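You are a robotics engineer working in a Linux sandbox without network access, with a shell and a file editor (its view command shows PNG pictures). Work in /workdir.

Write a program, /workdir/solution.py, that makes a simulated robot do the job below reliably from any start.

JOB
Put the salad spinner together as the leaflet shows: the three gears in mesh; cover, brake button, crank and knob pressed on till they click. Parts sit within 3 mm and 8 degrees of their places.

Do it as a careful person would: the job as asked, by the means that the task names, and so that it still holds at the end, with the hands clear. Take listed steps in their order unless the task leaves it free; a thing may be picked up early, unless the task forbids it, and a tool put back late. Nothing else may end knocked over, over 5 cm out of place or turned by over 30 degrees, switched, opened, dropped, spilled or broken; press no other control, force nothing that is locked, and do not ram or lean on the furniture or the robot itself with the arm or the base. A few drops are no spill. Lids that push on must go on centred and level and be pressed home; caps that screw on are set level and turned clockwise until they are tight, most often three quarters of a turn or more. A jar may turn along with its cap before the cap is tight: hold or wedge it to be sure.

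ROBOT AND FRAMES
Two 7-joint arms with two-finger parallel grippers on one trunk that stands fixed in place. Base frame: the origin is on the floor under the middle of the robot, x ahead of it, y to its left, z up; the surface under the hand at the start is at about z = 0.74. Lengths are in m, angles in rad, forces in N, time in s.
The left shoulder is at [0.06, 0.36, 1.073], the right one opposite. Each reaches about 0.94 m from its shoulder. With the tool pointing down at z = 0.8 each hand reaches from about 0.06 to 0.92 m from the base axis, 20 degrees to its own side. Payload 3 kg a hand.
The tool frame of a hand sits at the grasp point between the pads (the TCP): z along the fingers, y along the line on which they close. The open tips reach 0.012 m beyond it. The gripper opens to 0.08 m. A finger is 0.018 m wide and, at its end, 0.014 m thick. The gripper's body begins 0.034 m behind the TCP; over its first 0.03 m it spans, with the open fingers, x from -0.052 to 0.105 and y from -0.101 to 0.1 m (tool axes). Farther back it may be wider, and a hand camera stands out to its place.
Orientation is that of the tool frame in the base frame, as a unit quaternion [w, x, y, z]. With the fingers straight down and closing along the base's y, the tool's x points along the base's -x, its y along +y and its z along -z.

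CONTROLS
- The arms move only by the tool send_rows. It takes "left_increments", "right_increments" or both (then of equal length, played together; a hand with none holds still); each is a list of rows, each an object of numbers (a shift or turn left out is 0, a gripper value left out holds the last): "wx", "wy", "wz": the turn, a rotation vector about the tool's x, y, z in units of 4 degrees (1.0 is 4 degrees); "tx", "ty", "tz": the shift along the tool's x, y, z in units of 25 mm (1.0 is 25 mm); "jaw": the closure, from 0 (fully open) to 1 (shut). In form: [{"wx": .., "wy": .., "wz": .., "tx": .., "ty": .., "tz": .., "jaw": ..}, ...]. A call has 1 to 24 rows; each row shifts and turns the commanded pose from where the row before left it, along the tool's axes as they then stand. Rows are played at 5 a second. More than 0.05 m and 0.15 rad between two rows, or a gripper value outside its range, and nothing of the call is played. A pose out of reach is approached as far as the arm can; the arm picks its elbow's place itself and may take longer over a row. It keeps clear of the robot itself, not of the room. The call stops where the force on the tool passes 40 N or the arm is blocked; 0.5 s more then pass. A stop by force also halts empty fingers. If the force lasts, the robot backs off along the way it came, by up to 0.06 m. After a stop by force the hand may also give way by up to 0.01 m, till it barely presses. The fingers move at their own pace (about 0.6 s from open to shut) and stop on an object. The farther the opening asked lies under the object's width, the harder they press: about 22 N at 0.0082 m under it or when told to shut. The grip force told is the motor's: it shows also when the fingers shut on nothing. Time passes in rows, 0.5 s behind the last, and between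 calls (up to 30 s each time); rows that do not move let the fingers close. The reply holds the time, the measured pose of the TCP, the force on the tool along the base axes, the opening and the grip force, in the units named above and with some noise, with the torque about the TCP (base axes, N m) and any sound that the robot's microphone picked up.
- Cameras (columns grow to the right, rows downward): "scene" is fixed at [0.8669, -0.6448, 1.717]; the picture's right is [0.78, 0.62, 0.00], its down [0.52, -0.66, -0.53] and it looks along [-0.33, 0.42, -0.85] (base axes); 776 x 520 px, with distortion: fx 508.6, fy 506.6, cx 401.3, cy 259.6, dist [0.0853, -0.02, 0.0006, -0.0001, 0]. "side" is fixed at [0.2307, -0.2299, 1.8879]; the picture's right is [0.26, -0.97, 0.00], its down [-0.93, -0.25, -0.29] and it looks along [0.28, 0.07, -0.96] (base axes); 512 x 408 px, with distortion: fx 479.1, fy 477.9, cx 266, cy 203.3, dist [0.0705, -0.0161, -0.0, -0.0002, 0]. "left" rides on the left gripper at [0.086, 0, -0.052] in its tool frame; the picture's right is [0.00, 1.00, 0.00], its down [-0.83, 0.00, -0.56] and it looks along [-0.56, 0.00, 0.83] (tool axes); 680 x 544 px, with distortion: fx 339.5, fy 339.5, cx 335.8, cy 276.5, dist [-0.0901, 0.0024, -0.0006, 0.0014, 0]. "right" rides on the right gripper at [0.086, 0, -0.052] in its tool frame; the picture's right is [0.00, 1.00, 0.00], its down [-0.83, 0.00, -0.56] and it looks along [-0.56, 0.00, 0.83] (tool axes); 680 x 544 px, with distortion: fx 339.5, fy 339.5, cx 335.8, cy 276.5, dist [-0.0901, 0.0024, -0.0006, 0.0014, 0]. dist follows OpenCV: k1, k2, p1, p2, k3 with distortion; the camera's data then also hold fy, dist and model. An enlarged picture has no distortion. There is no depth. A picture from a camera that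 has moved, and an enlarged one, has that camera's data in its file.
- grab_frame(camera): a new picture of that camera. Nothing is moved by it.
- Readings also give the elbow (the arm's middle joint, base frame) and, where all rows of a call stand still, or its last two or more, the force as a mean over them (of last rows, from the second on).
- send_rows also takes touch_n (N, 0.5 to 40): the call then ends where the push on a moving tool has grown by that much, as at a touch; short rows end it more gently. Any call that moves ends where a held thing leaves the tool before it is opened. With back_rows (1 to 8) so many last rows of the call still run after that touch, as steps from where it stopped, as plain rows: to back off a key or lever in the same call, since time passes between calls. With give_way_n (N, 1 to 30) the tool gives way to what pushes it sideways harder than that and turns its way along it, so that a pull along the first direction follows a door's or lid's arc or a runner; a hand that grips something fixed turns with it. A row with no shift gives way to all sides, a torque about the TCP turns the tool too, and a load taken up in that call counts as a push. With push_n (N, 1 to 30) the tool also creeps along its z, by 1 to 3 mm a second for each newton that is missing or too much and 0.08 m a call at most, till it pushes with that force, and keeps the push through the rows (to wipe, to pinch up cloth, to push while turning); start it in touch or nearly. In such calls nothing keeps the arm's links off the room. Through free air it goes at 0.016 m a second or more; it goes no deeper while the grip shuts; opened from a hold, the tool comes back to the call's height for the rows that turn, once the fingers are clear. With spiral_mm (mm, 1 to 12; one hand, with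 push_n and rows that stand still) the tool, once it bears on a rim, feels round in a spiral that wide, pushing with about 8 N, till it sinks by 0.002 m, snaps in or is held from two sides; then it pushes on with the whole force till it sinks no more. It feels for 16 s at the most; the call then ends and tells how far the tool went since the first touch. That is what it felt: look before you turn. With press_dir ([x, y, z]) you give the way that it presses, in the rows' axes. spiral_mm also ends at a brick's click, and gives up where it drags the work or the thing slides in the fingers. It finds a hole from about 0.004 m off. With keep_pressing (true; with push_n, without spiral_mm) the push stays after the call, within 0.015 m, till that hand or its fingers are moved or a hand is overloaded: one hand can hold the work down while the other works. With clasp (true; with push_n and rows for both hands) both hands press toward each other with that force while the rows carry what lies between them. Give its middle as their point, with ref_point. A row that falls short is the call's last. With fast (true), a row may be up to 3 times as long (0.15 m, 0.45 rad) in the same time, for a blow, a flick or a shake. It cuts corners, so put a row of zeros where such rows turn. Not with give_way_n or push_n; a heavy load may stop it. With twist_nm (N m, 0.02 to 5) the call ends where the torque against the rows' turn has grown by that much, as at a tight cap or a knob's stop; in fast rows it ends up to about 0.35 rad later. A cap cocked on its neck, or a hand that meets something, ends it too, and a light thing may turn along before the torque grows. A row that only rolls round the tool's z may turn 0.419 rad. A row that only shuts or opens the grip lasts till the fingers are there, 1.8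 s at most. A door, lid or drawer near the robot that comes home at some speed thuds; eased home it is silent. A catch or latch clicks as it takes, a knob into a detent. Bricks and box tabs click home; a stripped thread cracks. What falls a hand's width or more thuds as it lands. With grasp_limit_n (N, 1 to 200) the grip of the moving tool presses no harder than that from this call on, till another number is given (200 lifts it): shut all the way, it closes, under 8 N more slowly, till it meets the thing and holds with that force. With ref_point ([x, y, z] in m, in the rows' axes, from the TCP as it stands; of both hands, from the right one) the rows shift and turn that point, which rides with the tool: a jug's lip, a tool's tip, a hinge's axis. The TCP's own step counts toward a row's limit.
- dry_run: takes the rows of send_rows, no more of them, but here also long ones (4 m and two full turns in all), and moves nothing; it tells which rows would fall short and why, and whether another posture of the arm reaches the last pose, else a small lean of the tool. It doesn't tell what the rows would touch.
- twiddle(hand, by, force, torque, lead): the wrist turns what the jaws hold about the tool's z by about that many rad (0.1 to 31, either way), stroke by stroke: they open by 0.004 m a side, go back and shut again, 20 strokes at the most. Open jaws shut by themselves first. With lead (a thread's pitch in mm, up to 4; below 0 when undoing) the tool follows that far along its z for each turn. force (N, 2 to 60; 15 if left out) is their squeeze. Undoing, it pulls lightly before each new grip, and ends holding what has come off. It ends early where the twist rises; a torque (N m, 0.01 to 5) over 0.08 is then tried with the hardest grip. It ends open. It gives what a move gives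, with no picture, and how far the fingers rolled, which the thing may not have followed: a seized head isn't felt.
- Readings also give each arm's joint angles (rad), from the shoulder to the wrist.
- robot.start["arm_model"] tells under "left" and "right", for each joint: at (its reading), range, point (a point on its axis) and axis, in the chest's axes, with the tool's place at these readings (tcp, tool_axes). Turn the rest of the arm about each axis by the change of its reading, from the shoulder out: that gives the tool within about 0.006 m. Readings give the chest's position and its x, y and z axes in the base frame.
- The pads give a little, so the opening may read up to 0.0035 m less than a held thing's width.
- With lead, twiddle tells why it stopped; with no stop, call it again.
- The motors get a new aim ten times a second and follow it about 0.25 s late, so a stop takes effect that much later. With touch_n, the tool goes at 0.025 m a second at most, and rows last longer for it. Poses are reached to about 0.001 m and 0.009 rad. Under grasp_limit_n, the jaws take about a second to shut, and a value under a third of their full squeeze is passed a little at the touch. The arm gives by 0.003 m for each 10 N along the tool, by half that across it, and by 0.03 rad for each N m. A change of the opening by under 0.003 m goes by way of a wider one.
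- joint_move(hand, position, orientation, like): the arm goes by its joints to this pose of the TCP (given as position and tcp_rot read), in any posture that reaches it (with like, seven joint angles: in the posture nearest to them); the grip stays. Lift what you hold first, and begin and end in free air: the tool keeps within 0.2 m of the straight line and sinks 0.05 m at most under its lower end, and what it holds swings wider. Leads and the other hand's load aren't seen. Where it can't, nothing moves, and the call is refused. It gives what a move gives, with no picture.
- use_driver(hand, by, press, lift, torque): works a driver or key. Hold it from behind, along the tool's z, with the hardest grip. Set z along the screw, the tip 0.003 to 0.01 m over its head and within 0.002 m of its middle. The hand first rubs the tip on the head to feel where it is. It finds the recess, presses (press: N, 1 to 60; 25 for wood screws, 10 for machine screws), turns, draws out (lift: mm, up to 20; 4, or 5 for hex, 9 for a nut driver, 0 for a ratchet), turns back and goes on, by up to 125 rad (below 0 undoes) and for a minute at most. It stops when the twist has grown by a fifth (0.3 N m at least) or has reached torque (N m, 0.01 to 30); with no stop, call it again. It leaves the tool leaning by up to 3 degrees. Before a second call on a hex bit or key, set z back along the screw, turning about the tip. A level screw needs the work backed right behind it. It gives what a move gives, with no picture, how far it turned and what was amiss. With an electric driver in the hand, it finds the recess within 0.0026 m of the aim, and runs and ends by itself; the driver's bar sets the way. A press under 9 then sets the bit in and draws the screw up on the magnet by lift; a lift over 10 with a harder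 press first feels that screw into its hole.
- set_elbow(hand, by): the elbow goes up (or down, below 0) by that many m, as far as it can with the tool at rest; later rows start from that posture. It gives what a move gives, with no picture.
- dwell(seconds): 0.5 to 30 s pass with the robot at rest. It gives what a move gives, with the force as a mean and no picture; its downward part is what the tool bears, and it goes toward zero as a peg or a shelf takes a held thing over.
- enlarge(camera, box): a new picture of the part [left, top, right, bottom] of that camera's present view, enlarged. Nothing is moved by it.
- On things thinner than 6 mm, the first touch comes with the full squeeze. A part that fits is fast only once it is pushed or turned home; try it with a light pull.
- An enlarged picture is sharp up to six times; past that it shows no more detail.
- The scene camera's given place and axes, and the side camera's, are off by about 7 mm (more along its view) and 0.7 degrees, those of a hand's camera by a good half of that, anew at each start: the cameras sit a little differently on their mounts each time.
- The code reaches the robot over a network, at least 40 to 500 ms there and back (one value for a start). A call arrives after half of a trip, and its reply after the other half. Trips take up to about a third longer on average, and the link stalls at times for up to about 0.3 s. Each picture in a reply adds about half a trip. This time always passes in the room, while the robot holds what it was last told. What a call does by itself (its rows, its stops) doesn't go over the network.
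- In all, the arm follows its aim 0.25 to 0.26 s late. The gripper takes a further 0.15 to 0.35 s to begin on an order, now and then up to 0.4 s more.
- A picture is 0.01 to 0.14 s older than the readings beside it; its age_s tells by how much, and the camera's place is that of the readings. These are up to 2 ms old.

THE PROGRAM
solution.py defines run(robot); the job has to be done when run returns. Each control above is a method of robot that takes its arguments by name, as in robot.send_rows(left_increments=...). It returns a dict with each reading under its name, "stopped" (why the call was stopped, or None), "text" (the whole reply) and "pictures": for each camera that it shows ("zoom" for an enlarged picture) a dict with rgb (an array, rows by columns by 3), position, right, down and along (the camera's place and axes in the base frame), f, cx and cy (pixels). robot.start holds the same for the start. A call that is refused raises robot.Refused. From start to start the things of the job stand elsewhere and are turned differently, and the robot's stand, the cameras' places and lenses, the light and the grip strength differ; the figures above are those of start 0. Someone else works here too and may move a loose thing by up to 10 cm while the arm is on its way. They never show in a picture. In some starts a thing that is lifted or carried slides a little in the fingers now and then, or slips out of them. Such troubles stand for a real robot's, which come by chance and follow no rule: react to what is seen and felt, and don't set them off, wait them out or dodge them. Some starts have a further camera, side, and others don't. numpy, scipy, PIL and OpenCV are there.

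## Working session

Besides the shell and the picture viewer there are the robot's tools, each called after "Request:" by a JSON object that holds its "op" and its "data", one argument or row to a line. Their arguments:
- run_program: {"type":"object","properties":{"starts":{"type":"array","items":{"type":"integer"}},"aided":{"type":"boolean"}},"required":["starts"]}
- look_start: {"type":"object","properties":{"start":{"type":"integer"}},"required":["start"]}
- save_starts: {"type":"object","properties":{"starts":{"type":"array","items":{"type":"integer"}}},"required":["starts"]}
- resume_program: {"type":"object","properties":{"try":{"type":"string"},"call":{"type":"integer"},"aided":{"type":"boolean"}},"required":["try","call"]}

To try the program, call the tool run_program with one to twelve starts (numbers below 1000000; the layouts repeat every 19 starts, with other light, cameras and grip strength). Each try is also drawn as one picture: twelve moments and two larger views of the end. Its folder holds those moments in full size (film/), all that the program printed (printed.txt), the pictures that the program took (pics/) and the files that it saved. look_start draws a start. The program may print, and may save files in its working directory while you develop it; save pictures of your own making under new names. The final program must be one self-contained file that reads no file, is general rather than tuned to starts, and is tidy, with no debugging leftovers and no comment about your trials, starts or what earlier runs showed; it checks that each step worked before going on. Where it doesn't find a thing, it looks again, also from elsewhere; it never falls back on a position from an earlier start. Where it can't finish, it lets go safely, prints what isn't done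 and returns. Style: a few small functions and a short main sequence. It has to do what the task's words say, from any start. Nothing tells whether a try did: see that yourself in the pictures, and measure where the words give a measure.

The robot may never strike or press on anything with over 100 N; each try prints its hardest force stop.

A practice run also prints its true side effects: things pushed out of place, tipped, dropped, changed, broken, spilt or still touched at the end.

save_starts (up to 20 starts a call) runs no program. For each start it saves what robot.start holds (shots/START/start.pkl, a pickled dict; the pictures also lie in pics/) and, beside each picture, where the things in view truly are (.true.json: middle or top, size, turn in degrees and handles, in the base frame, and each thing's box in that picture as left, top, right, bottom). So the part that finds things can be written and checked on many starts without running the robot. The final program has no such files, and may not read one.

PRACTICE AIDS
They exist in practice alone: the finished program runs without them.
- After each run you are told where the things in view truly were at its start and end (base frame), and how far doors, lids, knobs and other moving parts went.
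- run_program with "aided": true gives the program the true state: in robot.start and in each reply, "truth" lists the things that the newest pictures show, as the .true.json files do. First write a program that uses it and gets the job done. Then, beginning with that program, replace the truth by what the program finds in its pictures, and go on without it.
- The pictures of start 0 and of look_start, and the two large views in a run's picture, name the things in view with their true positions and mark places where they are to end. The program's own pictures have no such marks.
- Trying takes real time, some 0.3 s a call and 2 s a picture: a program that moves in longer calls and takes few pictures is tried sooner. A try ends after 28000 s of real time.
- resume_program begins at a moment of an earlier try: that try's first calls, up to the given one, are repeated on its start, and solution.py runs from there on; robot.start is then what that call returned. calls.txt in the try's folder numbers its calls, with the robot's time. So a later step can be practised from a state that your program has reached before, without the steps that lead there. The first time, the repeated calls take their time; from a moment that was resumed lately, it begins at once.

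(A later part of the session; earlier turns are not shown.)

```bash
cd /workdir && cat mk.sh && wc -l src/* && cat src/a_geometry.py src/b_shape.py src/d_parts.py
```

```text
#!/bin/sh
# mk.sh dev | final
cd /workdir
F="src/a_geometry.py src/b_shape.py src/d_parts.py src/c_fit.py src/g_search.py src/e_arm.py src/f_survey.py src/h_bench.py src/i_find.py src/j_plan.py src/k_hands.py"
if [ "$1" = dev ]; then shift; python3 build.py $F devwrap.py "$@"; else python3 build.py $F; fi
python3 -c "import ast;ast.parse(open('solution.py').read())" && python3 -m pyflakes solution.py 2>/dev/null; wc -l solution.py
   92 src/a_geometry.py
  101 src/b_shape.py
  180 src/c_fit.py
  126 src/d_parts.py
  147 src/e_arm.py
   90 src/f_survey.py
   56 src/g_search.py
  117 src/h_bench.py
  145 src/i_find.py
  123 src/j_plan.py
  190 src/k_hands.py
 1367 total
"""Assembles the salad spinner in the leaflet's order.

Every part is described by a small solid model. The hand cameras find a part by fitting the model's
edges to enlarged pictures: on the table, again in the fingers, and once more in its place.
Poses are 4 x 4 matrices in the base frame; a part's origin is the middle of its foot, z up.
"""
import contextlib
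import functools
import itertools
from dataclasses import dataclass
from operator import itemgetter

import cv2
import numpy as np
from scipy.spatial.transform import Rotation

MM = 0.001
DEG = np.pi / 180
UP = np.array([0.0, 0.0, 1.0])
TABLE, BOARD = 0.74, 0.012  # height of the table, thickness of the boards on it
first, second = itemgetter(0), itemgetter(1)


class Setback(Exception):
    """A step did not go as planned."""


# ---------------------------------------------------------------- poses

def pose(shift=(0, 0, 0), turn=(0, 0, 0)):
    """The pose with this shift and this rotation vector."""
    T = np.eye(4)
    T[:3, :3] = cv2.Rodrigues(np.array(turn, float))[0]
    T[:3, 3] = shift
    return T


def spin(angle):
    return pose(turn=(0, 0, angle))


def pitch(angle):
    return pose(turn=(0, angle, 0))


def rise(height):
    return pose((0, 0, height))


def inv(T):
    out = np.eye(4)
    out[:3, :3] = T[:3, :3].T
    out[:3, 3] = -T[:3, :3].T @ T[:3, 3]
    return out


def apply(T, points):
    return np.asarray(points, float) @ T[:3, :3].T + T[:3, 3]


def unit(v):
    return v / np.maximum(np.linalg.norm(v, axis=-1, keepdims=True), 1e-12)


def turn_of(T):
    return Rotation.from_matrix(T[:3, :3]).as_rotvec()


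def angle_of(T):
    return np.linalg.norm(turn_of(T))


def yaw_of(T):
    return np.arctan2(T[1, 0] - T[0, 1], T[0, 0] + T[1, 1])


def angle_between(a, b):
    return np.arccos(np.clip(unit(a) @ unit(b), -1, 1))


def tilt_of(T):
    return angle_between(T[:3, 2], UP)


def distance(A, B):
    return np.linalg.norm(A[:3, 3] - B[:3, 3])


def wrap(angle, period=2 * np.pi):
    return (angle + period / 2) % period - period / 2


# ---------------------------------------------------------------- solid models

def loft(outlines, heights, at=(0, 0), turn=0.0):
    """A convex solid from outlines (mm, anticlockwise) stacked at these heights."""
    rings = [np.c_[np.array(o, float), np.full(len(o), z)] for o, z in zip(outlines, heights)]
    return apply(pose((*at, 0), (0, 0, turn)), rings) * MM


def lathe(profile, at=(0, 0), sides=40):
    """A round or regular solid from (height, radius to the flats) pairs."""
    a = (np.arange(sides) + 0.5) * 2 * np.pi / sides
    ring = np.c_[np.cos(a), np.sin(a)] / np.cos(np.pi / sides) ** (1 if sides < 9 else 0.33)
    return loft([ring * r for _, r in profile], [z for z, _ in profile], at)


def block(x0, x1, y0, y1, z0, z1):
    return loft([[(x0, y0), (x1, y0), (x1, y1), (x0, y1)]] * 2, (z0, z1))


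def edges_of(solid):
    """Every edge of a solid as (one end, other end, normal of one face, normal of the other)."""
    ahead = np.roll(solid, -1, 1)
    if len(solid) == 1:
        up = np.broadcast_to(UP, solid.shape)
        return np.stack([solid, ahead, up, unit(np.cross(UP, ahead - solid)) * 1e-3 + up * 1e-3], 2).reshape(-1, 4, 3)
    sides = unit(np.cross(ahead[1:] - solid[:-1], solid[1:] - ahead[:-1]))
    cap = np.broadcast_to(UP, (1, *solid.shape[1:]))
    level = np.stack([solid, ahead, np.concatenate([-cap, sides]), np.concatenate([sides, cap])], 2)
    steep = np.stack([solid[:-1], solid[1:], np.roll(sides, 1, 1), sides], 2)
    return np.concatenate([level.reshape(-1, 4, 3), steep.reshape(-1, 4, 3)])


def surface(solid, step):
    """Points all over a solid's faces (or along a line), at most a step apart."""
    def filled(a, b):
        return np.linspace(a, b, 2 + int(np.linalg.norm(a - b, axis=-1).max() / step))
    rings = filled(solid, np.roll(solid, -1, 1)).swapaxes(0, 1)
    if len(solid) > 1:
        rings = [0 * rings[0] + solid[0].mean(0), *rings, 0 * rings[0] + solid[-1].mean(0)]
        rings = np.concatenate([filled(a, b) for a, b in zip(rings, rings[1:])])
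    points = rings.reshape(-1, 3)
    return points[np.unique(np.rint(points / step * 1.4), axis=0, return_index=True)[1]]


class Shape:
    """Convex solids, plus lines (rims of holes, wires) and clear solids, which hide nothing."""

    def __init__(self, solids, lines=(), clear=(), step=1.0, hue=None):
        self.solids, self.pieces, self.hue = solids, [*solids, *clear, *lines], hue
        groups = [edges_of(s) for s in self.pieces]
        edges = np.concatenate(groups)
        glass = np.concatenate([np.full(len(g), i >= len(self.solids)) for i, g in enumerate(groups)])
        length = np.linalg.norm(edges[:, 1] - edges[:, 0], axis=1)
        count = np.maximum(np.rint(length / (step * MM)), length > 0.1 * MM).astype(int)
        self.index = np.repeat(np.arange(len(edges)), count)
        self.share = np.concatenate([(np.arange(n) + 0.5) / max(n, 1) for n in count])[:, None]
        e = edges[self.index]
        self.points = e[:, 0] + self.share * (e[:, 1] - e[:, 0])
        self.tangents = unit(e[:, 1] - e[:, 0])
        self.normals = e[:, 2:]
        self.crease = (e[:, 2] * e[:, 3]).sum(1) < np.cos(25 * DEG)
        self.glass = glass[self.index]
        self.hulls = [self.hull(s) for s in self.solids]
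        corners = np.concatenate([s.reshape(-1, 3) for s in self.pieces])
        self.middle = (corners.min(0) + corners.max(0)) / 2
        self.radius = np.linalg.norm(corners - self.middle, axis=1).max()

    def cloud(self):
        return np.concatenate([surface(piece, max(1.1 * MM, self.radius / 70)) for piece in self.pieces])

    @staticmethod
    def hull(solid):
        corners = solid.reshape(-1, 3)
        normals = np.unique(edges_of(solid)[:, 2:].reshape(-1, 3).round(4), axis=0)
        middle = (corners.min(0) + corners.max(0)) / 2
        reach = np.linalg.norm(corners - middle, axis=1).max()
        return normals, (corners @ normals.T).max(0) - 0.12 * MM, middle, reach

    def hides(self, points, eye):
        """Which points cannot be seen from the eye (all in the shape's frame)."""
        rays = eye - points
        way = unit(rays)
        hidden = np.zeros(len(points), bool)
        for normals, offsets, middle, reach in self.hulls:
            near = np.flatnonzero(~hidden & (np.linalg.norm(np.cross(middle - points, way), axis=1) < reach))
            slope = rays[near] @ normals.T
            cut = (offsets - points[near] @ normals.T) / np.where(np.abs(slope) < 1e-9, 1e-9, slope)
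            enter = np.where(slope <= -1e-9, cut, 0).max(1, initial=0)
            hidden[near] = enter < np.where(slope > -1e-9, cut, 1).min(1, initial=1)
        return hidden

    def seen(self, eye):
        """Indices of the edge points that show from the eye, and whether each lies on an outline."""
        facing = np.einsum('nkj,nj->nk', self.normals, eye - self.points) > 0
        outline = facing[:, 0] != facing[:, 1]
        shown = np.flatnonzero(outline | self.crease & (facing[:, 0] | self.glass))
        shown = shown[~self.hides(self.points[shown], eye)]
        return shown, outline[shown]


# ---------------------------------------------------------------- the parts (measures in mm)

SQUARE = np.array([(-1, -1), (1, -1), (1, 1), (-1, 1)])
IDLER_AT, LARGE_AT, SOCKET_AT = (15.8, 19.08), (46, 0), (-54, 0)


def toothed(count, phase):
    """A gear's body and its teeth, which are bevelled on both faces."""
    pitch = 1.1 * count
    root, tip = pitch - 3.05, pitch + 1.87
    full = [(root, -1.6), (pitch, -1.33), (tip, -0.42), (tip, 0.42), (pitch, 1.33), (root, 1.6)]
    ridge = [(x, y) for y, xs in ((-0.15, (root, pitch, tip - 0.9)), (0.15, (tip - 0.9, pitch, root))) for x in xs]
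    teeth = [loft([ridge, full, full, ridge], (0, 1.55, 7.45, 9), turn=phase * DEG + 2 * np.pi * k / count)
             for k in range(count)]
    return [lathe([(0, pitch - 2.75), (9, pitch - 2.75)]), *teeth]


def circle(height, radius, at=(0, 0), sides=96):
    return lathe([(height, radius)], at, sides)


def lid_shape():
    solids = [lathe([(0, 70), (6.1, 70)]), lathe([(6.1, 87), (9.4, 87)], sides=96), lathe([(9.4, 11), (19.9, 11)]),
              lathe([(9.4, 9), (17.75, 9)], SOCKET_AT)]
    for at in (IDLER_AT, LARGE_AT):
        solids += [lathe([(9.4, 8), (19.9, 8)], at, 32), lathe([(19.9, 3.43), (28.2, 3.43), (31, 1.9)], at, 20)]
    for x, y in SQUARE:
        clip = [SQUARE * 3.66, SQUARE * 3.66, SQUARE * 2.5 - (1.2 * x, 1.2 * y)]
        solids.append(loft(clip, (9.4, 12.9, 16.4), (28 + 45.8 * x, 34.77 * y)))
    return Shape(solids, [circle(19.9, 6.75, sides=24), circle(17.75, 6.2, SOCKET_AT, 24)], step=2)


def spins(degrees):
    return [spin(a * DEG) for a in degrees]


def grip(height, width, angles=None, x=0, roll=0):
    """A way to hold a part: the pads' middle, its width there, and the tool's turns (None: any) about its axis."""
    return pose((x * MM, 0, height * MM), (roll * DEG, 0, 0)), width * MM, angles


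def turned_over(height, about=0):
    """The pose of a part this high after half a turn round a level axis that points this way (degrees)."""
    return pose((0, 0, height * MM), np.pi * spin(about * DEG)[:3, 0])


@dataclass(eq=False)
class Part:
    name: str
    shape: Shape
    marks: list  # its look from afar: patches (hue, radius, height) and rings (None, radius, height)
    grips: list = ()
    base: object = None  # the part that it sits on,
    seat: tuple = (0, 0, 0)  # where on it,
    fits: range = range(0, 360, 30)  # and with which turns
    mate: tuple = None  # the part that sets its turn: (part, ratio of their turns, step at which that repeats)
    sink: float = 12  # how far it slides on
    clicks: tuple = None  # where to press it, if it clicks on
    turns: range = (0,)  # turns to try in a search
    twins: list = (np.eye(4),)  # poses in which it looks nearly the same
    most_tilt: float = 180  # beyond this it looks as it does upright


BOWL = Part(
    'bowl',
    Shape([lathe([(4.5, 16), (7.7, 16)]), lathe([(7.7, 4.8), (13, 4.8), (17.8, 2.1)], sides=20)],
          [circle(87.75, 84.95), circle(87.75, 81.9), circle(0.6, 53.5), circle(0.6, 60.3)], step=2.5),
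    [(None, 84, 88), (None, 57, 1), (None, 16, 7)], most_tilt=10)
BASKET = Part(
    'basket',
    Shape([lathe([(0, 16.1), (2.5, 16.1)]), lathe([(9, 10.9), (57.5, 10.9)]), lathe([(57.5, 7.9), (64.2, 7.9), (67.8, 5.8)], sides=6)],
          [circle(64, 74.05), circle(64, 71.62), circle(13.5, 65.9), *(circle(2.75, r, sides=32) for r in (25.7, 28.1, 37.6, 40, 50.6, 53))], step=2.5),
    [(None, 73, 64), (None, 50, 5)], [grip(54, 21.8)], BOWL, (0, 0, 8.3), twins=spins(range(0, 60, 6)))
DISC = Part(
    'disc',
    Shape([lathe([(7.9, 68.9), (10.75, 68.9)], sides=96), lathe([(0, 14.65), (13.4, 14.65)]),
           lathe([(13.4, 6.3), (34.3, 6.3), (35, 5.3)], sides=24),
           lathe([(35, 3.5), (42.5, 3.5), (45.7, 2.2)], sides=4)], step=1.5, hue='green'),
    [('green', 69, 10)], [grip(25, 12.6)], BASKET, (0, 0, 57.7), range(0, 360, 60), twins=spins(range(0, 90, 6)))
LID = Part(
    'lid', lid_shape(), [(None, 87, 9), (None, 10, 18)], [grip(19, 22, range(5, 360, 15))],
    DISC, (0, 0, 15.5), range(0, 360, 90), sink=31, twins=spins(range(0, 360, 4)))
SMALL = Part(
    'small gear', Shape(toothed(10, 14.37), [circle(0, 5.2, sides=4), circle(9, 3.96, sides=4)] * 2, step=0.8, hue='red'),
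    [('red', 12, 7)], [grip(z, 25, np.arange(14.37, 360, 36)) for z in (9.5, -0.5)], LID, (0, 0, 20), (0, 180), (DISC, 1, 90),
    turns=range(0, 36, 9), twins=[T @ S for T in (np.eye(4), turned_over(9, 14.37)) for S in spins(range(0, 180, 36))],
    most_tilt=90)
IDLER = Part(
    'idler gear', Shape(toothed(12, 5.37), [circle(0, 5.1, sides=24), circle(9, 3.8, sides=24)] * 2, step=0.8, hue='blue'),
    [('blue', 14, 7)], [grip(z, 29.5, np.arange(5.37, 360, 15)) for z in (9.5, -0.5)], LID, (*IDLER_AT, 20),
    mate=(SMALL, -10 / 12, 30), turns=range(0, 30, 10), twins=(np.eye(4), turned_over(9, 5.37)), most_tilt=90)
LARGE = Part(
    'large gear',
    Shape([*toothed(20, 8.13), lathe([(9, 6.43), (28.7, 6.43), (29.1, 5.7)], sides=24),
           lathe([(29.1, 3.93), (37.7, 3.93), (40.1, 2.4)], sides=4)], hue='yellow'),
    [('yellow', 23, 10)], [grip(20, 12.9), grip(4.5, 47.2)], LID, (*LARGE_AT, 20), range(0, 360, 90), (IDLER, -12 / 20, 18),
    turns=range(0, 18, 6), twins=spins(range(0, 90, 18)))
COVER = Part(
    'cover',
    Shape([lathe([(27.05, 12.05), (37, 12.05), (38.1, 11.2)], (-12.1, 0))], [circle(27.05, 7.3, (18, 0), 24)],
          [block(-52.45, 52.45, -41.42, 41.42, 0, 27.05)], step=2, hue='green'),
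    [('green', 12, 35)], [grip(36.5, 24, x=-12.1)], LID, (28, 0, 9.4), (0,), sink=27, clicks=(0, 28, 27),
    turns=range(0, 360, 15), twins=spins((0, 180)))
BUTTON = Part(
    'brake button',
    Shape([lathe([(0, 4.05), (1.5, 4.8), (8.36, 4.8)], sides=24), lathe([(8.36, 10.85), (20, 10.85), (22.1, 8.8)])],
          step=0.8, hue='red'),
    [('red', 12, 16)], [grip(17.5, 21.7)], LID, (*SOCKET_AT, 9.5), sink=9, clicks=(0, 0, 22))
CRANK = Part(
    'crank',
    Shape([lathe([(0, 11), (12.8, 11)]), block(0, 36, -7.5, 7.5, 0, 7.4), lathe([(0, 9), (8.26, 9)], (36, 0), 32),
           lathe([(8.26, 3.9), (23.8, 3.9), (25.85, 2.1)], (36, 0), 20)],
          [circle(z, 4.34, sides=4) for z in (0, 12.8)], hue='green'),
    [('green', 18, 8)], [grip(9.5, 22, (-15, 0, 15, 165, 180, 195)), grip(19, 7.8, x=36), grip(6.4, 12.8, (0, 180), roll=90)],
    LARGE, (0, 0, 29.1), range(0, 360, 90), clicks=(0, 0, 13), turns=range(0, 360, 15),
    twins=spins(range(0, 360, 3)))
KNOB = Part(
    'knob',
    Shape([lathe([(0, 10), (3.7, 12), (24.9, 12), (27.7, 9.4)])], [circle(0, 4.2, sides=24), circle(19.3, 12, sides=40)], step=0.8),
    [(None, 13, 18)], [grip(16, 24)], CRANK, (36, 0, 8.26), sink=18, clicks=(0, 0, 28),
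    twins=(np.eye(4), turned_over(27.7)))

STEPS = BASKET, DISC, LID, SMALL, IDLER, LARGE, COVER, BUTTON, CRANK, KNOB
LEAFLET = Shape([loft([SQUARE * (96, 210) + (96, 0), SQUARE * (2, 210) + (155, 0)], (0, 265))], step=3)
```

```bash
cd /workdir && cat src/c_fit.py src/g_search.py src/e_arm.py
```

```text
# ---------------------------------------------------------------- pictures and edge fitting

SURE, SEEN = 0.46, 0.33  # shares of a model's edges that a good fit and a passable fit find
HUES = {'red': (-5, 25, 0.3), 'blue': (122, 25, 0.2), 'green': (-127, 15, 0.3), 'yellow': (-78, 14, 0.42),
        'wood': (-50, 24, 0.11)}  # angle, tolerance and least strength of the chroma


class View:
    """A hand camera's picture. Its pose follows the arm's calibration of the camera's mount."""

    def __init__(self, picture, arm):
        self.rgb = np.ascontiguousarray(picture['rgb'])
        self.f, self.centre = picture['f'], np.array([picture['cx'], picture['cy']])
        self.size = np.array(self.rgb.shape[1::-1])
        self.image = np.log(cv2.GaussianBlur(self.rgb.astype(np.float32), (0, 0), 1.0) + 20)
        self.edges = edge_field(self.image, 0.0035)
        self.arm, self.tool = arm, arm.tool.copy()
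        axes = np.column_stack([picture[k] for k in ('right', 'down', 'along')])
        self.tool[:3, :3] = Rotation.from_matrix(axes @ MOUNT[:3, :3].T).as_matrix()
        self.covers = [(Shape(fingers(arm.opening - MM, 0.8), step=50), self.tool)]
        self.fields = {}

    @property
    def T(self):
        return self.tool @ self.arm.mount

    def project(self, points):
        local = apply(inv(self.T), points)
        return self.centre + self.f * local[..., :2] / np.maximum(local[..., 2:], 1e-3)

    def ray(self, pixels):
        flat = (np.asarray(pixels, float) - self.centre) / self.f
        return np.concatenate([flat, np.ones_like(flat[..., :1])], -1) @ self.T[:3, :3].T

    def on_plane(self, pixels, height):
        rays = self.ray(pixels)
        return self.T[:3, 3] + rays * (height - self.T[2, 3]) / np.minimum(rays[..., 2:], -1e-3)

    def inside(self, pixels, margin=3):
        return ((pixels > margin) & (pixels < self.size - 1 - margin)).all(-1)

    def scale(self, point):
        """Pixels to a metre at this point."""
        return self.f / apply(inv(self.T), point)[..., 2]

    def visible(self, points):
        shown = self.inside(self.project(points))
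        for shape, T in self.covers:
            shown[shown] = ~shape.hides(apply(inv(T), points[shown]), apply(inv(T), self.T[:3, 3]))
        return shown

    def tinted(self, image, hue):
        """Where an image from this camera has the hue, measured against the table's colour."""
        u, v = np.moveaxis(chroma(image) - self.arm.grey, -1, 0)
        angle, within, strength = HUES[hue]
        return (u * u + v * v > strength ** 2) & (np.abs(wrap(np.arctan2(v, u) - angle * DEG)) < within * DEG)

    def field(self, cell, hue):
        """The picture in cells of so many pixels: its edge field, and whether it has the hue (1) or not (-1)."""
        if (cell, hue) not in self.fields:
            small, edges = (cv2.resize(x, None, fx=1 / cell, fy=1 / cell, interpolation=cv2.INTER_AREA)
                            for x in (self.image, self.edges))
            edges = cv2.GaussianBlur(edges, (0, 0), 0.8) * max(1, cell / 2)
            edges /= np.maximum(1, np.linalg.norm(edges, axis=2, keepdims=True))
            colour = 2.0 * self.tinted(small, hue) - 1 if hue else np.zeros(small.shape[:2])
            self.fields[cell, hue] = np.dstack([edges, colour]).astype(np.float32)
        return self.fields[cell, hue]


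def chroma(image):
    return image[..., ::2] - image[..., 1:2]


def doubled(vectors):
    """Plane vectors with their angles doubled, so that opposite ones agree."""
    x, y = vectors[..., 0], vectors[..., 1]
    return np.stack([x * x - y * y, 2 * x * y], -1)


def edge_field(image, faint):
    """For each pixel on a sharp edge, the direction across it as a unit vector of twice the angle."""
    image = cv2.GaussianBlur(image, (0, 0), 1.0)
    field = doubled(np.stack([cv2.Sobel(image, cv2.CV_32F, *d, scale=1 / 8) for d in ((1, 0), (0, 1))], -1)).sum(2)
    strength = np.linalg.norm(field, axis=2) ** 0.5
    sharp = np.maximum(strength - cv2.GaussianBlur(strength, (0, 0), 4), 0) ** 2
    return field * (sharp / (sharp + faint ** 2) / (strength ** 2 + 1e-9))[..., None]


def sample(image, pixels):
    pixels = pixels.astype(np.float32)
    return cv2.remap(image, pixels[..., 0], pixels[..., 1], cv2.INTER_LINEAR, borderMode=cv2.BORDER_REPLICATE)


def model_edges(shape, T, view):
    """The shape's visible edge points: indices, places, pixels and normals in the picture."""
    index, _ = shape.seen(apply(inv(T), view.T[:3, 3]))
    points = apply(T, shape.points[index])
    pixels = view.project(points)
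    along = view.project(points + shape.tangents[index] @ T[:3, :3].T * 1e-4) - pixels
    keep = view.visible(points) & (np.linalg.norm(along, axis=1) > 0.25e-4 * view.scale(points))
    return index[keep], points[keep], pixels[keep], unit(along[keep])[:, ::-1] * (1, -1)


def nearest_edges(view, pixels, normals, spread):
    """For each pixel, how far along its normal the likeliest picture edge lies, and how clear it is."""
    steps = np.arange(-int(2.5 * spread) - 3, int(2.5 * spread) + 4)
    line = pixels[:, None] + steps[:, None] * normals[:, None]
    beside = normals[:, None, ::-1] * (1.5, -1.5)
    profile = sum(sample(view.image, line + k * beside) for k in (-1, 0, 1)) / 3
    slope = np.linalg.norm(profile[:, 2:] - profile[:, :-2], axis=2) / 2
    before, here, after = slope[:, :-2], slope[:, 1:-1], slope[:, 2:]
    along = np.maximum((sample(view.edges, line[:, 2:-2]) * doubled(normals)[:, None]).sum(2), 0)
    clear = np.where((here >= before) & (here > after), along ** 3, 0)
    best = np.argmax(clear * here ** 0.25 * np.exp(-0.5 * (steps[2:-2] / spread) ** 2), 1)
    pick = np.arange(len(pixels)), best
    bend = np.minimum(before[pick] - 2 * here[pick] + after[pick], -1e-6)
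    return steps[2:-2][best] + np.clip((before[pick] - after[pick]) / (2 * bend), -0.5, 0.5), clear[pick]


def best_shift(shape, T, view, pixels, normals, reach, grain):
    """The shift in pixels that lays the shape's edges and colour best on the picture, and its score."""
    scale = view.scale(apply(T, shape.middle))
    cell = max(1, round(grain * scale))
    cells = ((pixels + 0.5) // cell).astype(int)
    low, size, steps = cells.min(0), np.ptp(cells, axis=0) + 1, int(reach * scale / cell) + 1
    edges, filled = np.zeros((size[1], size[0], 2), np.float32), np.zeros(size[::-1], np.float32)
    np.add.at(edges, tuple((cells - low).T[::-1]), doubled(normals) / len(cells))
    for solid in shape.solids if shape.hue else ():
        outline = cv2.convexHull(np.int32(view.project(apply(T, solid.reshape(-1, 3))) // cell - low))
        cv2.fillConvexPoly(filled, outline, 0.3 * (cell / scale / shape.radius) ** 2)
    window = cv2.warpAffine(view.field(cell, shape.hue), np.c_[np.eye(2), steps - low], tuple(int(n) for n in size + 2 * steps))
    _, score, _, at = cv2.minMaxLoc(cv2.matchTemplate(window, np.dstack([edges, filled]), cv2.TM_CCORR))
    return (np.array(at) - steps) * cell, score


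def pixel_motion(view, points, normals):
    """How a shift of each point moves its pixel along the normal."""
    local = apply(inv(view.T), points)
    flat = local[:, :2] / local[:, 2:]
    return np.c_[normals, -(normals * flat).sum(1)] * (view.f / local[:, 2:]) @ view.T[:3, :3].T


def edge_fit(shape, T, view, reach, spread):
    """Normal equations for a step of the shape's pose and of the camera's mount, and the share of edges found."""
    _, points, pixels, normals = model_edges(shape, T, view)
    if len(points) < 8:
        return np.zeros((12, 12)), np.zeros(12), 0.0
    scale = view.scale(points.mean(0))
    width = max(1.2, spread * scale)
    shift = best_shift(shape, T, view, pixels, normals, reach, spread / 1.5)[0] if reach else np.zeros(2)
    offset, clear = nearest_edges(view, pixels + shift, normals, width)
    moved = pixel_motion(view, points, normals)
    local = moved @ view.T[:3, :3]
    J = np.c_[moved, np.cross(points - T[:3, 3], moved), -local, -np.cross(apply(inv(view.T), points), local)]
    weight = clear / (1 + (offset / (0.6 * width)) ** 2) ** 2 * 40 / len(points) / (0.5 + 0.05 * MM * scale) ** 2
    found = np.mean(clear ** 0.5 * (np.abs(offset) < 1 + 0.15 * MM * scale))
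    return J.T @ (J * weight[:, None]), J.T @ (weight * (offset + normals @ shift)), found


def refine(shape, T, views, reach=0.0, doubt=(30, 30, 30, 20, 20, 20), calibrate=False):
    """Fits the pose T to the pictures' edges; returns it with the share of the edges found.

    reach: how far to look for the shape as a whole. doubt: how far T may be off, in mm and degrees.
    """
    start, arm = T, views[0].arm
    stiff = 1 / (np.array([*doubt, 3, 3, 6, 0.5, 0.5, 0.5]) * np.tile(np.repeat([MM, DEG], 3), 2)) ** 2
    free = slice(12 if calibrate else 6)
    wide = 0.8 * MM + shape.radius / 35
    rounds = [(reach, wide), (reach / 2, wide), *((0, s) for s in np.geomspace(wide, 0.3 * MM, 6)), (0, 0.3 * MM)]
    for far, spread in rounds:
        H, b, found = (sum(x) for x in zip(*(edge_fit(shape, T, view, far, spread) for view in views)))
        mount = inv(MOUNT) @ arm.mount
        off = np.r_[T[:3, 3] - start[:3, 3], turn_of(T @ inv(start)), mount[:3, 3], turn_of(mount)]
        step = np.linalg.solve((H + np.diag(stiff))[free, free], (b - stiff * off)[free])
        T = pose(T[:3, 3] + step[:3], step[3:6]) @ pose(turn=turn_of(T))
        if calibrate:
            arm.mount = arm.mount @ pose(step[6:9], step[9:])
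    return T, found / len(views)


def slide(shape, T, views, reach, grain):
    """Shifts T to where the shape's edges, blurred by grain, lie best on the pictures; returns a score and the pose."""
    middle = apply(T, shape.middle)
    motions, shifts, score = [], [], 0
    for view in views:
        _, _, pixels, normals = model_edges(shape, T, view)
        if len(pixels) < 8:
            return 0, T
        scale = view.scale(middle)
        shift, match = best_shift(shape, T, view, pixels, normals, reach, grain)
        motions.append(pixel_motion(view, np.array([middle, middle]), np.eye(2)) / scale)
        shifts.append(shift / scale)
        score += match / len(views)
    J, shifts = np.concatenate(motions), np.concatenate(shifts)
    step = np.linalg.solve(J.T @ J + 1e-3 * np.eye(3), J.T @ shifts)
    return score / (1 + (np.linalg.norm(J @ step - shifts) / (6 * grain)) ** 2), pose(step) @ T


def polish(shape, T, views, reach=0.0, **options):
    """Refines the pose again and again while that finds more edges."""
    T, found = refine(shape, T, views, reach, **options)
    for _ in range(4):
        again, more = refine(shape, T, views, **options)
        if more < found + 0.02:
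            break
        T, found = again, more
    return T, found


def attitudes(tilt, turns):
    """Rotations with this tilt to all sides and these turns about the part's own axis."""
    sides = np.linspace(0, 2 * np.pi, max(1, round(24 * np.sin(tilt) ** 0.7)), endpoint=False)
    return [spin(side) @ pose(turn=(tilt, 0, 0)) @ spin(turn * DEG - side) for side in sides for turn in turns]


def best_twin(part, T, views, **options):
    """The best fit among the poses in which the part looks nearly as it does at T."""
    grain = 0.35 * MM + part.shape.radius / 100
    twins = sorted((slide(part.shape, T @ twin, views, 0, grain) for twin in part.twins), key=first, reverse=True)
    return max((polish(part.shape, T, views, **options) for _, T in twins[:2]), key=second)


def search(part, views, spot):
    """Finds a part's pose near a spot with no guess of its attitude; returns it with the share of edges found."""
    shape = part.shape
    grain = 0.7 * MM + shape.radius / 50
    fits = []
    for tilt in (t for t in (0, 10, 20, 33, 48, 90, 180, 62, 76, 105, 120, 135, 150, 165) if t <= part.most_tilt):
        guesses = [pose(spot) @ R @ pose(-shape.middle) for R in attitudes(tilt * DEG, part.turns)]
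        for _, T in sorted((slide(shape, T, views, 0.025, grain) for T in guesses), key=first, reverse=True)[:2]:
            fits.append(best_twin(part, polish(shape, T, views)[0], views))
        if max(found for _, found in fits) > SURE:
            break
    return max(fits, key=second)


# ---------------------------------------------------------------- the arms

DOWN = pitch(np.pi)
MOUNT = pose((0.086, 0, -0.052), (0, -34.21 * DEG, 0)) @ spin(90 * DEG)
PAD = 3.5 * MM  # the pads' middle lies so far beyond the TCP


def fingers(opening, spare):
    """Both fingers as solids in the tool frame, drawn wider by spare (mm)."""
    g = opening / 2 / MM
    outlines = [SQUARE * (half + spare, (thick + spare) / 2) + (0, g + (thick + spare) / 2)
                for half, thick in ((10.5, 29), (10.5, 28), (9, 15))]
    return [loft(outlines, (-36, -19, 12), turn=turn) for turn in (0, np.pi)]


@functools.lru_cache
def hand_cloud(opening, spare=0.0):
    """Points on the hand in the tool frame; it is drawn wider by spare (mm), and by thrice that behind the fingers."""
    def solid(*sections):
        outlines = [SQUARE * ((x1 - x0) / 2 + 3 * spare, y + 3 * spare) + ((x0 + x1) / 2, 0) for x0, x1, y, _ in sections]
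        return loft(outlines, [z + 2 * spare for *_, z in sections])

    body = solid((-38, 38, 102, -150), (-25, 25, 102, -105), (-20, 20, 101, -35))
    box = solid((-52, 0, 19, -86), (-52, 0, 19, -45))
    camera = solid((20, 100, 16, -92), (68, 110, 16, -66), (91, 102, 16, -50))
    wrist = lathe([(-280, 48 + 3 * spare), (-108, 48 + 3 * spare)], sides=16)
    return np.concatenate([surface(finger, 2.5 * MM) for finger in fingers(opening, spare)]
                          + [surface(piece, 7 * MM) for piece in (body, box, camera, wrist)])


def eased(rows):
    """Shares of a move's way, one for each row; the move would take so many rows at full speed."""
    for count in itertools.count(1):
        steps = np.minimum(1, (np.minimum(np.arange(count), np.arange(count)[::-1]) + 1) / 3)
        if steps.sum() >= rows:
            return np.cumsum(steps) / steps.sum()


class Arm:
    def __init__(self, robot, side):
        self.robot, self.side = robot, side
        self.sign = 1 if side == 'left' else -1
        self.shoulder = np.array(robot.start['chest position']) + robot.start['arm_model'][side]['point'][0]
        self.mount, self.grey, self.sounds = MOUNT, None, ''
        self.lens = robot.start['pictures'][side]
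        self.read(robot.start)

    def read(self, reply):
        w, x, y, z = reply[self.side + '_tcp_rot']
        self.tool = pose(reply[self.side + '_position'], Rotation.from_quat([x, y, z, w]).as_rotvec())
        self.opening = reply[self.side + '_opening']
        self.wound = abs(reply[self.side + '_joint angles'][2]) > 75 * DEG
        self.force = np.array(reply.get(self.side + '_mean force', reply[self.side + '_wrist_force']))
        self.sounds += reply.get('heard') or ''

    def easy_heading(self, T):
        x, y, _ = T[:3, 3] - self.shoulder
        return np.arctan2(y, x) - self.sign * 45 * DEG

    def heading(self, T):
        """The tool's turn about the vertical, counted within the range that the wrist allows."""
        return self.easy_heading(T) + wrap(yaw_of(T @ DOWN) - self.easy_heading(T))

    def strain(self, T):
        """A cost that is near 0 for an easy pose and infinite for one out of reach."""
        z = T[:3, 2]
        flange = T[:3, 3] - 0.207 * z - self.shoulder
        wrist = flange - 0.088 * unit(flange - z * (flange @ z))
        stretch, twist = np.linalg.norm(wrist), abs(self.heading(T) - self.easy_heading(T))
        if not 0.235 < stretch < 0.705 or twist > 150 * DEG:
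            return np.inf
        forearm = np.arcsin(wrist[2] / stretch) - np.arccos((stretch ** 2 + 0.0476) / (0.7856 * stretch)) - 12 * DEG
        bend = forearm + np.arctan2(z[:2] @ -unit(wrist[:2]), -z[2]) + 90 * DEG
        if bend < -22 * DEG:
            return np.inf
        return max(0, (stretch - 0.62) / 0.06, (0.32 - stretch) / 0.06, -bend / (12 * DEG)) ** 2 + (twist / (110 * DEG)) ** 4

    def between(self, A, B, shares):
        """Poses on the straight way from A to B, which turns through the wrist's range."""
        ends = np.array([[*T[:3, 3], self.heading(T), *turn_of(spin(-self.heading(T)) @ T @ DOWN)] for T in (A, B)])
        steps = ends[0] + np.outer(shares, ends[1] - ends[0])
        return [pose(s[:3], (0, 0, s[3])) @ pose(turn=s[4:]) @ DOWN for s in steps]

    def rows(self, poses):
        steps = [inv(A) @ B for A, B in zip([self.tool, *poses], poses)]
        return [dict(zip(('tx', 'ty', 'tz', 'wx', 'wy', 'wz'), map(float, [*S[:3, 3] / 0.025, *turn_of(S) / (4 * DEG)])))
                for S in steps]

    def reaches(self, *goals):
        poses = [T for A, B in zip([self.tool, *goals], goals) for T in self.between(A, B, np.arange(1, 7) / 6)]
        return 'fall short' not in self.robot.dry_run(**{self.side + '_increments': self.rows(poses)})['text']

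    def send(self, rows, **options):
        """Plays the rows; tells whether they ran to their end."""
        for start in range(0, len(rows), 24):
            reply = self.robot.send_rows(**{self.side + '_increments': rows[start:start + 24]}, **options)
            self.read(reply)
            if 'left the tool' in str(reply['stopped']):
                raise Setback('it slipped out of the fingers')
            if reply['stopped']:
                return False
        return True

    def shares(self, A, B, speed):
        turn = abs(self.heading(B) - self.heading(A)) + angle_between(A[:3, 2], B[:3, 2])
        return eased(5 * max(distance(A, B) / speed, turn / min(0.7, 8 * speed)))

    def move(self, goal, speed=0.2, **options):
        return self.send(self.rows(self.between(self.tool, goal, self.shares(self.tool, goal, speed))), **options)

    def settle(self, goal, within=0.4 * MM):
        """Small corrections till the measured pose is at the goal."""
        for _ in range(4):
            if distance(self.tool, goal) < within and angle_of(inv(goal) @ self.tool) < 0.4 * DEG:
                break
            self.move(goal, speed=0.01)

    def unwind(self):
        """Returns to the usual posture, elbow up, with the tool where it is."""
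        x, y, z, w = Rotation.from_matrix(self.tool[:3, :3]).as_quat().tolist()
        with contextlib.suppress(self.robot.Refused):
            self.read(self.robot.joint_move(hand=self.side, position=self.tool[:3, 3].tolist(), orientation=[w, x, y, z],
                                            like=[-0.5, 0.2, -0.2, 2.0, 0.0, 1.0, -0.7]))

    def push(self, force, rows=({},) * 8):
        """Presses straight down with this force while the rows play."""
        self.send(list(rows), push_n=force, press_dir=[float(x) for x in -self.tool[2, :3]])

    def open(self, width):
        self.send([{'jaw': float(np.clip(1 - width / 0.08, 0, 1))}])

    def picture(self, point, radius):
        """An enlarged picture of the ball with this middle and radius."""
        x, y, depth = apply(inv(self.tool @ self.mount), point)
        f, (height, width) = self.lens['f'], self.lens['rgb'].shape[:2]
        half = np.clip(f * radius * np.hypot(np.hypot(x, y), depth) / depth ** 2, height / 12, height / 2 - 1)
        half = half * np.array([width / height, 1])
        middle = np.clip([self.lens['cx'] + f * x / depth, self.lens['cy'] + f * y / depth], half, (width, height) - half)
        reply = self.robot.enlarge(camera=self.side, box=[int(v) for v in (*middle - half, *middle + half)])
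        return View(reply['pictures']['zoom'], self)

    def viewpoint(self, point, heading, elevation, away):
        """The tool's pose from which the camera looks at the point."""
        T = pose(point, (0, 0, heading)) @ pitch(elevation - 55.79 * DEG) @ DOWN
        return T @ pose(-apply(MOUNT, (0, 0, away)))
```

```bash
cd /workdir && cat src/f_survey.py src/h_bench.py
```

```text
# ---------------------------------------------------------------- the survey of the table

CORNER, EXTENT, CELL = np.array([0.1, -0.85]), np.array([1.1, 1.7]), 2 * MM


def plan_view(view, height):
    """The picture redrawn as a map of the level plane at this height; rows run along x."""
    cells = np.float32([(100, 150), (750, 150), (750, 400), (100, 400)])
    pixels = view.project(np.c_[CORNER + CELL * cells[:, ::-1], np.full(4, height)]).astype(np.float32)
    size = tuple(int(n) for n in EXTENT[::-1] / CELL)
    return cv2.warpPerspective(view.image, cv2.getPerspectiveTransform(pixels, cells), size, borderValue=(np.nan,) * 3)


def table_chroma(view):
    u, v = chroma(plan_view(view, TABLE)[100:400:4, 175:675:4]).T
    return np.array([np.nanpercentile(u, 35), np.nanpercentile(v, 70)], np.float32)


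def likeness(view, level, hue, radius, height):
    """A map of how much each place looks like a patch of this hue or, without a hue, like a ring."""
    plan = plan_view(view, level + height * MM)
    r = radius * MM / CELL
    y, x = np.mgrid[-int(r) - 12:int(r) + 13, -int(r) - 12:int(r) + 13]
    away = np.hypot(x, y) + 1e-6
    if hue:
        inner, outer = away <= r, np.abs(away - r - 9) < 3
        return cv2.filter2D(view.tinted(plan, hue).astype(np.float32), -1, inner / inner.sum() - outer / outer.sum())
    field = np.nan_to_num(edge_field(plan, 0.006))
    ring = np.exp(-0.5 * ((away - r) / 1.3) ** 2)
    kernels = np.array([x * x - y * y, 2 * x * y]) * ring / ring.sum() / away ** 2
    return sum(cv2.filter2D(field[..., k], -1, kernels[k]) for k in (0, 1))


def likely_spots(part, views, levels, count=5):
    """Where the part's middle may be, likeliest first. levels: heights that it may lie at, each with a map of weights."""
    maps = []
    for level, weight in levels:
        each = np.sort([sum(likeness(view, level, *mark) for mark in part.marks) for view in views], axis=0)
        maps.append(each[-3:].mean(0) * weight)
    best, level = np.max(maps, axis=0), np.argmax(maps, axis=0)
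    spots = []
    while len(spots) < count and best.max() > 0.08:
        i, j = np.unravel_index(best.argmax(), best.shape)
        spots.append(np.array([*CORNER + CELL * np.array([i, j]), levels[level[i, j]][0] + part.shape.middle[2]]))
        cv2.circle(best, (int(j), int(i)), int(part.shape.radius / CELL) + 5, 0, -1)
    return spots


def board_outlines(views):
    """The corners of the wooden boards on the table."""
    plans = [plan_view(view, TABLE + BOARD) for view in views]
    votes = sum(view.tinted(plan, 'wood') - 0.5 * np.isfinite(plan[..., 0]) for view, plan in zip(views, plans))
    wood = cv2.morphologyEx(np.uint8(votes > 0), cv2.MORPH_OPEN, np.ones((9, 9)))
    boxes = [cv2.minAreaRect(o) for o in cv2.findContours(wood, cv2.RETR_EXTERNAL, cv2.CHAIN_APPROX_SIMPLE)[0]]
    return [CORNER + CELL * cv2.boxPoints(b)[:, ::-1] for b in boxes if 0.2 < min(b[1]) * CELL and max(b[1]) * CELL < 0.4]


def printed_points(views):
    """Points of any printed or patterned surface that two of the pictures share."""
    sift = cv2.SIFT_create(contrastThreshold=0.02)
    found = [(view, *sift.detectAndCompute(view.rgb, None)) for view in views]
    points = []
    for (a, keys_a, codes_a), (b, keys_b, codes_b) in itertools.combinations(found, 2):
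        for best, second in cv2.BFMatcher().knnMatch(codes_a, codes_b, k=2):
            if best.distance < 0.8 * second.distance:
                rays = np.array([a.ray(keys_a[best.queryIdx].pt), -b.ray(keys_b[best.trainIdx].pt)])
                depths, miss, *_ = np.linalg.lstsq(rays.T, b.T[:3, 3] - a.T[:3, 3], rcond=0.05)
                if miss.size and miss[0] < 0.015 ** 2:
                    points.append(a.T[:3, 3] + depths[0] * rays[0])
    return np.reshape(points, (-1, 3))


def leaflet_pose(views):
    """The pose of the leaflet, from the slanted plane that most printed points lie in; None if there is none."""
    points = printed_points(views)
    points = points[np.abs(points[:, 2] - TABLE - 0.15) < 0.125] - (0, 0, TABLE)
    best = np.zeros((0, 3)), 0
    for yaw in np.arange(-45, 45) * DEG:
        feet = apply(spin(-yaw), points) - np.outer(points[:, 2], (np.tan(30 * DEG), 0, 1))
        near = np.abs(feet[:, :1] - feet[:, 0]) < 6 * MM
        if near.sum(1).max(initial=0) > len(best[0]):
            best = feet[near[near.sum(1).argmax()]], yaw
    feet, yaw = best
    if len(feet) < 15:
        return None
    low, high = np.percentile(feet[:, 1], (3, 97))
    guesses = [spin(yaw) @ pose((np.median(feet[:, 0]), y, TABLE)) for y in np.linspace(high - 0.21, low + 0.21, 20)]
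    return max(guesses, key=lambda T: sum(slide(LEAFLET, T, [view], 8 * MM, 4 * MM)[0] for view in views))


# ---------------------------------------------------------------- what is known of the table, and moving over it

class Relief:
    """The height of the highest thing over each square millimetre of the table."""

    def __init__(self, boards, clouds):
        self.fine = np.full(np.rint(EXTENT / MM).astype(int), TABLE, np.float32)
        for corners in boards:
            cv2.fillConvexPoly(self.fine, np.int32((corners - CORNER)[:, ::-1] / MM), TABLE + BOARD)
        for cloud in clouds:
            np.maximum.at(self.fine, self.cells(cloud), cloud[:, 2].astype(np.float32))
        self.fine = cv2.morphologyEx(self.fine, cv2.MORPH_CLOSE, np.ones((5, 5)))
        self.wide = cv2.dilate(self.fine, np.ones((21, 21)))

    def cells(self, points):
        return tuple(np.clip(np.rint((points[:, :2] - CORNER) / MM).astype(int), 0, np.array(self.fine.shape) - 1).T)

    def room(self, T, cloud, wide=False):
        """How far the cloud, at the pose T, could sink before it met something; wide: with 1 cm to spare all round."""
        points = apply(T, cloud)
        return (points[:, 2] - (self.wide if wide else self.fine)[self.cells(points)]).min()


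class Bench:
    def __init__(self, robot):
        self.arms = [Arm(robot, side) for side in ('left', 'right')]
        self.active = self.arms[0]
        self.views, self.boards, self.leaflet = [], [], None
        self.poses = {}  # of the parts whose places are known
        self.hints = {}  # where parts were last
        self.stack = [BOWL]
        self.clicked = set()
        self.mishaps = []  # the tool's poses in holds that came to nothing

    def relief(self, without=None):
        clouds = [apply(T, part.shape.cloud) for part, T in self.poses.items() if part is not without]
        return Relief(self.boards, clouds + ([] if self.leaflet is None else [apply(self.leaflet, LEAFLET.cloud)]))

    def note(self, part, T):
        self.poses[part], self.hints[part] = T, apply(T, part.shape.middle)

    def lose(self, part):
        """Forgets where the part was, and the survey that showed it there."""
        self.poses.pop(part, None)
        self.hints.pop(part, None)
        self.views = []

    def park(self, arm):
        goal = pose((0.5, 0.72 * arm.sign, TABLE + 0.31)) @ DOWN
        if distance(arm.tool, goal) > 0.02:
            self.travel(arm, goal)
        if arm.wound:
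            arm.unwind()

    def use(self, arm):
        """Gets this arm ready and the other out of its way."""
        for each in self.arms:
            if each is not arm or arm.wound:
                self.park(each)
        self.active = arm
        return arm

    def arms_for(self, *points):
        """The arms, first the one that reaches all these points best."""
        def stretch(arm):
            return [np.linalg.norm((point - arm.shoulder)[:2]) for point in points]
        return sorted(self.arms, key=lambda arm: (stretch(arm)[0] > 0.82, max(stretch(arm))))

    def travel(self, arm, goal, load=None):
        """Goes up, across and gently down to the goal. A load (points in the tool frame) is carried low."""
        relief, start = self.relief(), arm.tool
        cloud = hand_cloud(round(arm.opening, 2), 1.0)
        if load is None:
            relief.wide = np.maximum(relief.wide, TABLE + 0.08)
        else:
            cloud = np.concatenate([cloud, load[::5]])
        shares = np.r_[0, arm.shares(start, goal, 0.2)]
        steps = np.arange(0, len(shares) - 0.9, 0.25)
        way = arm.between(start, goal, np.interp(steps, range(len(shares)), shares))
        least = np.array([T[2, 3] - relief.room(T, cloud, wide=True) + (0.014 if load is None else 0.025) for T in way])
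        heights = [(least - 0.025 * np.maximum(0, np.abs(steps - row) - 1)).max() for row in range(len(shares))]
        way = [rise(max(0, z - T[2, 3])) @ T for z, T in zip(heights, way[::4])]
        free = arm.send(arm.rows([*arm.between(start, way[0], arm.shares(start, way[0], 0.1)), *way[1:]]))
        if free and distance(way[-1], goal) > 3 * MM:
            arm.settle(way[-1], 2 * MM)
            free = arm.move(goal, 0.04, touch_n=5)
        if not free or distance(arm.tool, goal) > 0.02:
            raise Setback('the way was blocked')

    def look(self, arm, point, radius, target=None, shots=((65, 1), (48, 1))):
        """Enlarged pictures of the ball at this point from different sides, one for each (elevation, distance factor)."""
        relief, views = self.relief(without=target), []
        if arm.opening < 0.075:
            arm.open(0.08)

        def cost(option):
            price, T = option
            eye = (T @ MOUNT)[:3, 3]
            if arm.strain(T) == np.inf or relief.room(T, hand_cloud(0.08, 1.0), wide=True) < 0.02:
                return np.inf
            hidden = relief.room(np.eye(4), point + np.outer(np.linspace(0.6 * radius, 0.2, 80), unit(eye - point)), wide=True) < 0
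            alike = sum(max(0, 1 - angle_between(eye - point, view.T[:3, 3] - point) / (45 * DEG)) for view in views)
            return price + arm.strain(T) + 3 * hidden + 6 * alike + len(arm.shares(arm.tool, T, 0.2)) / 20

        for elevation, factor in shots:
            options = [(abs(steeper) / 10 + 3 * (farther - 1),
                        arm.viewpoint(point, heading * DEG, (elevation + steeper) * DEG, max(0.21, 2.3 * radius) * factor * farther))
                       for heading in range(-180, 180, 20) for steeper in (-12, 0, 15) for farther in (1, 1.3, 1.7)]
            usable = (T for _, T in sorted(options, key=cost)[:10] if cost((0, T)) < np.inf and arm.reaches(T))
            goal = next(usable, None)
            if goal is None:
                raise Setback('no place to look from')
            self.travel(arm, goal)
            views.append(arm.picture(point, radius))
        return views
```

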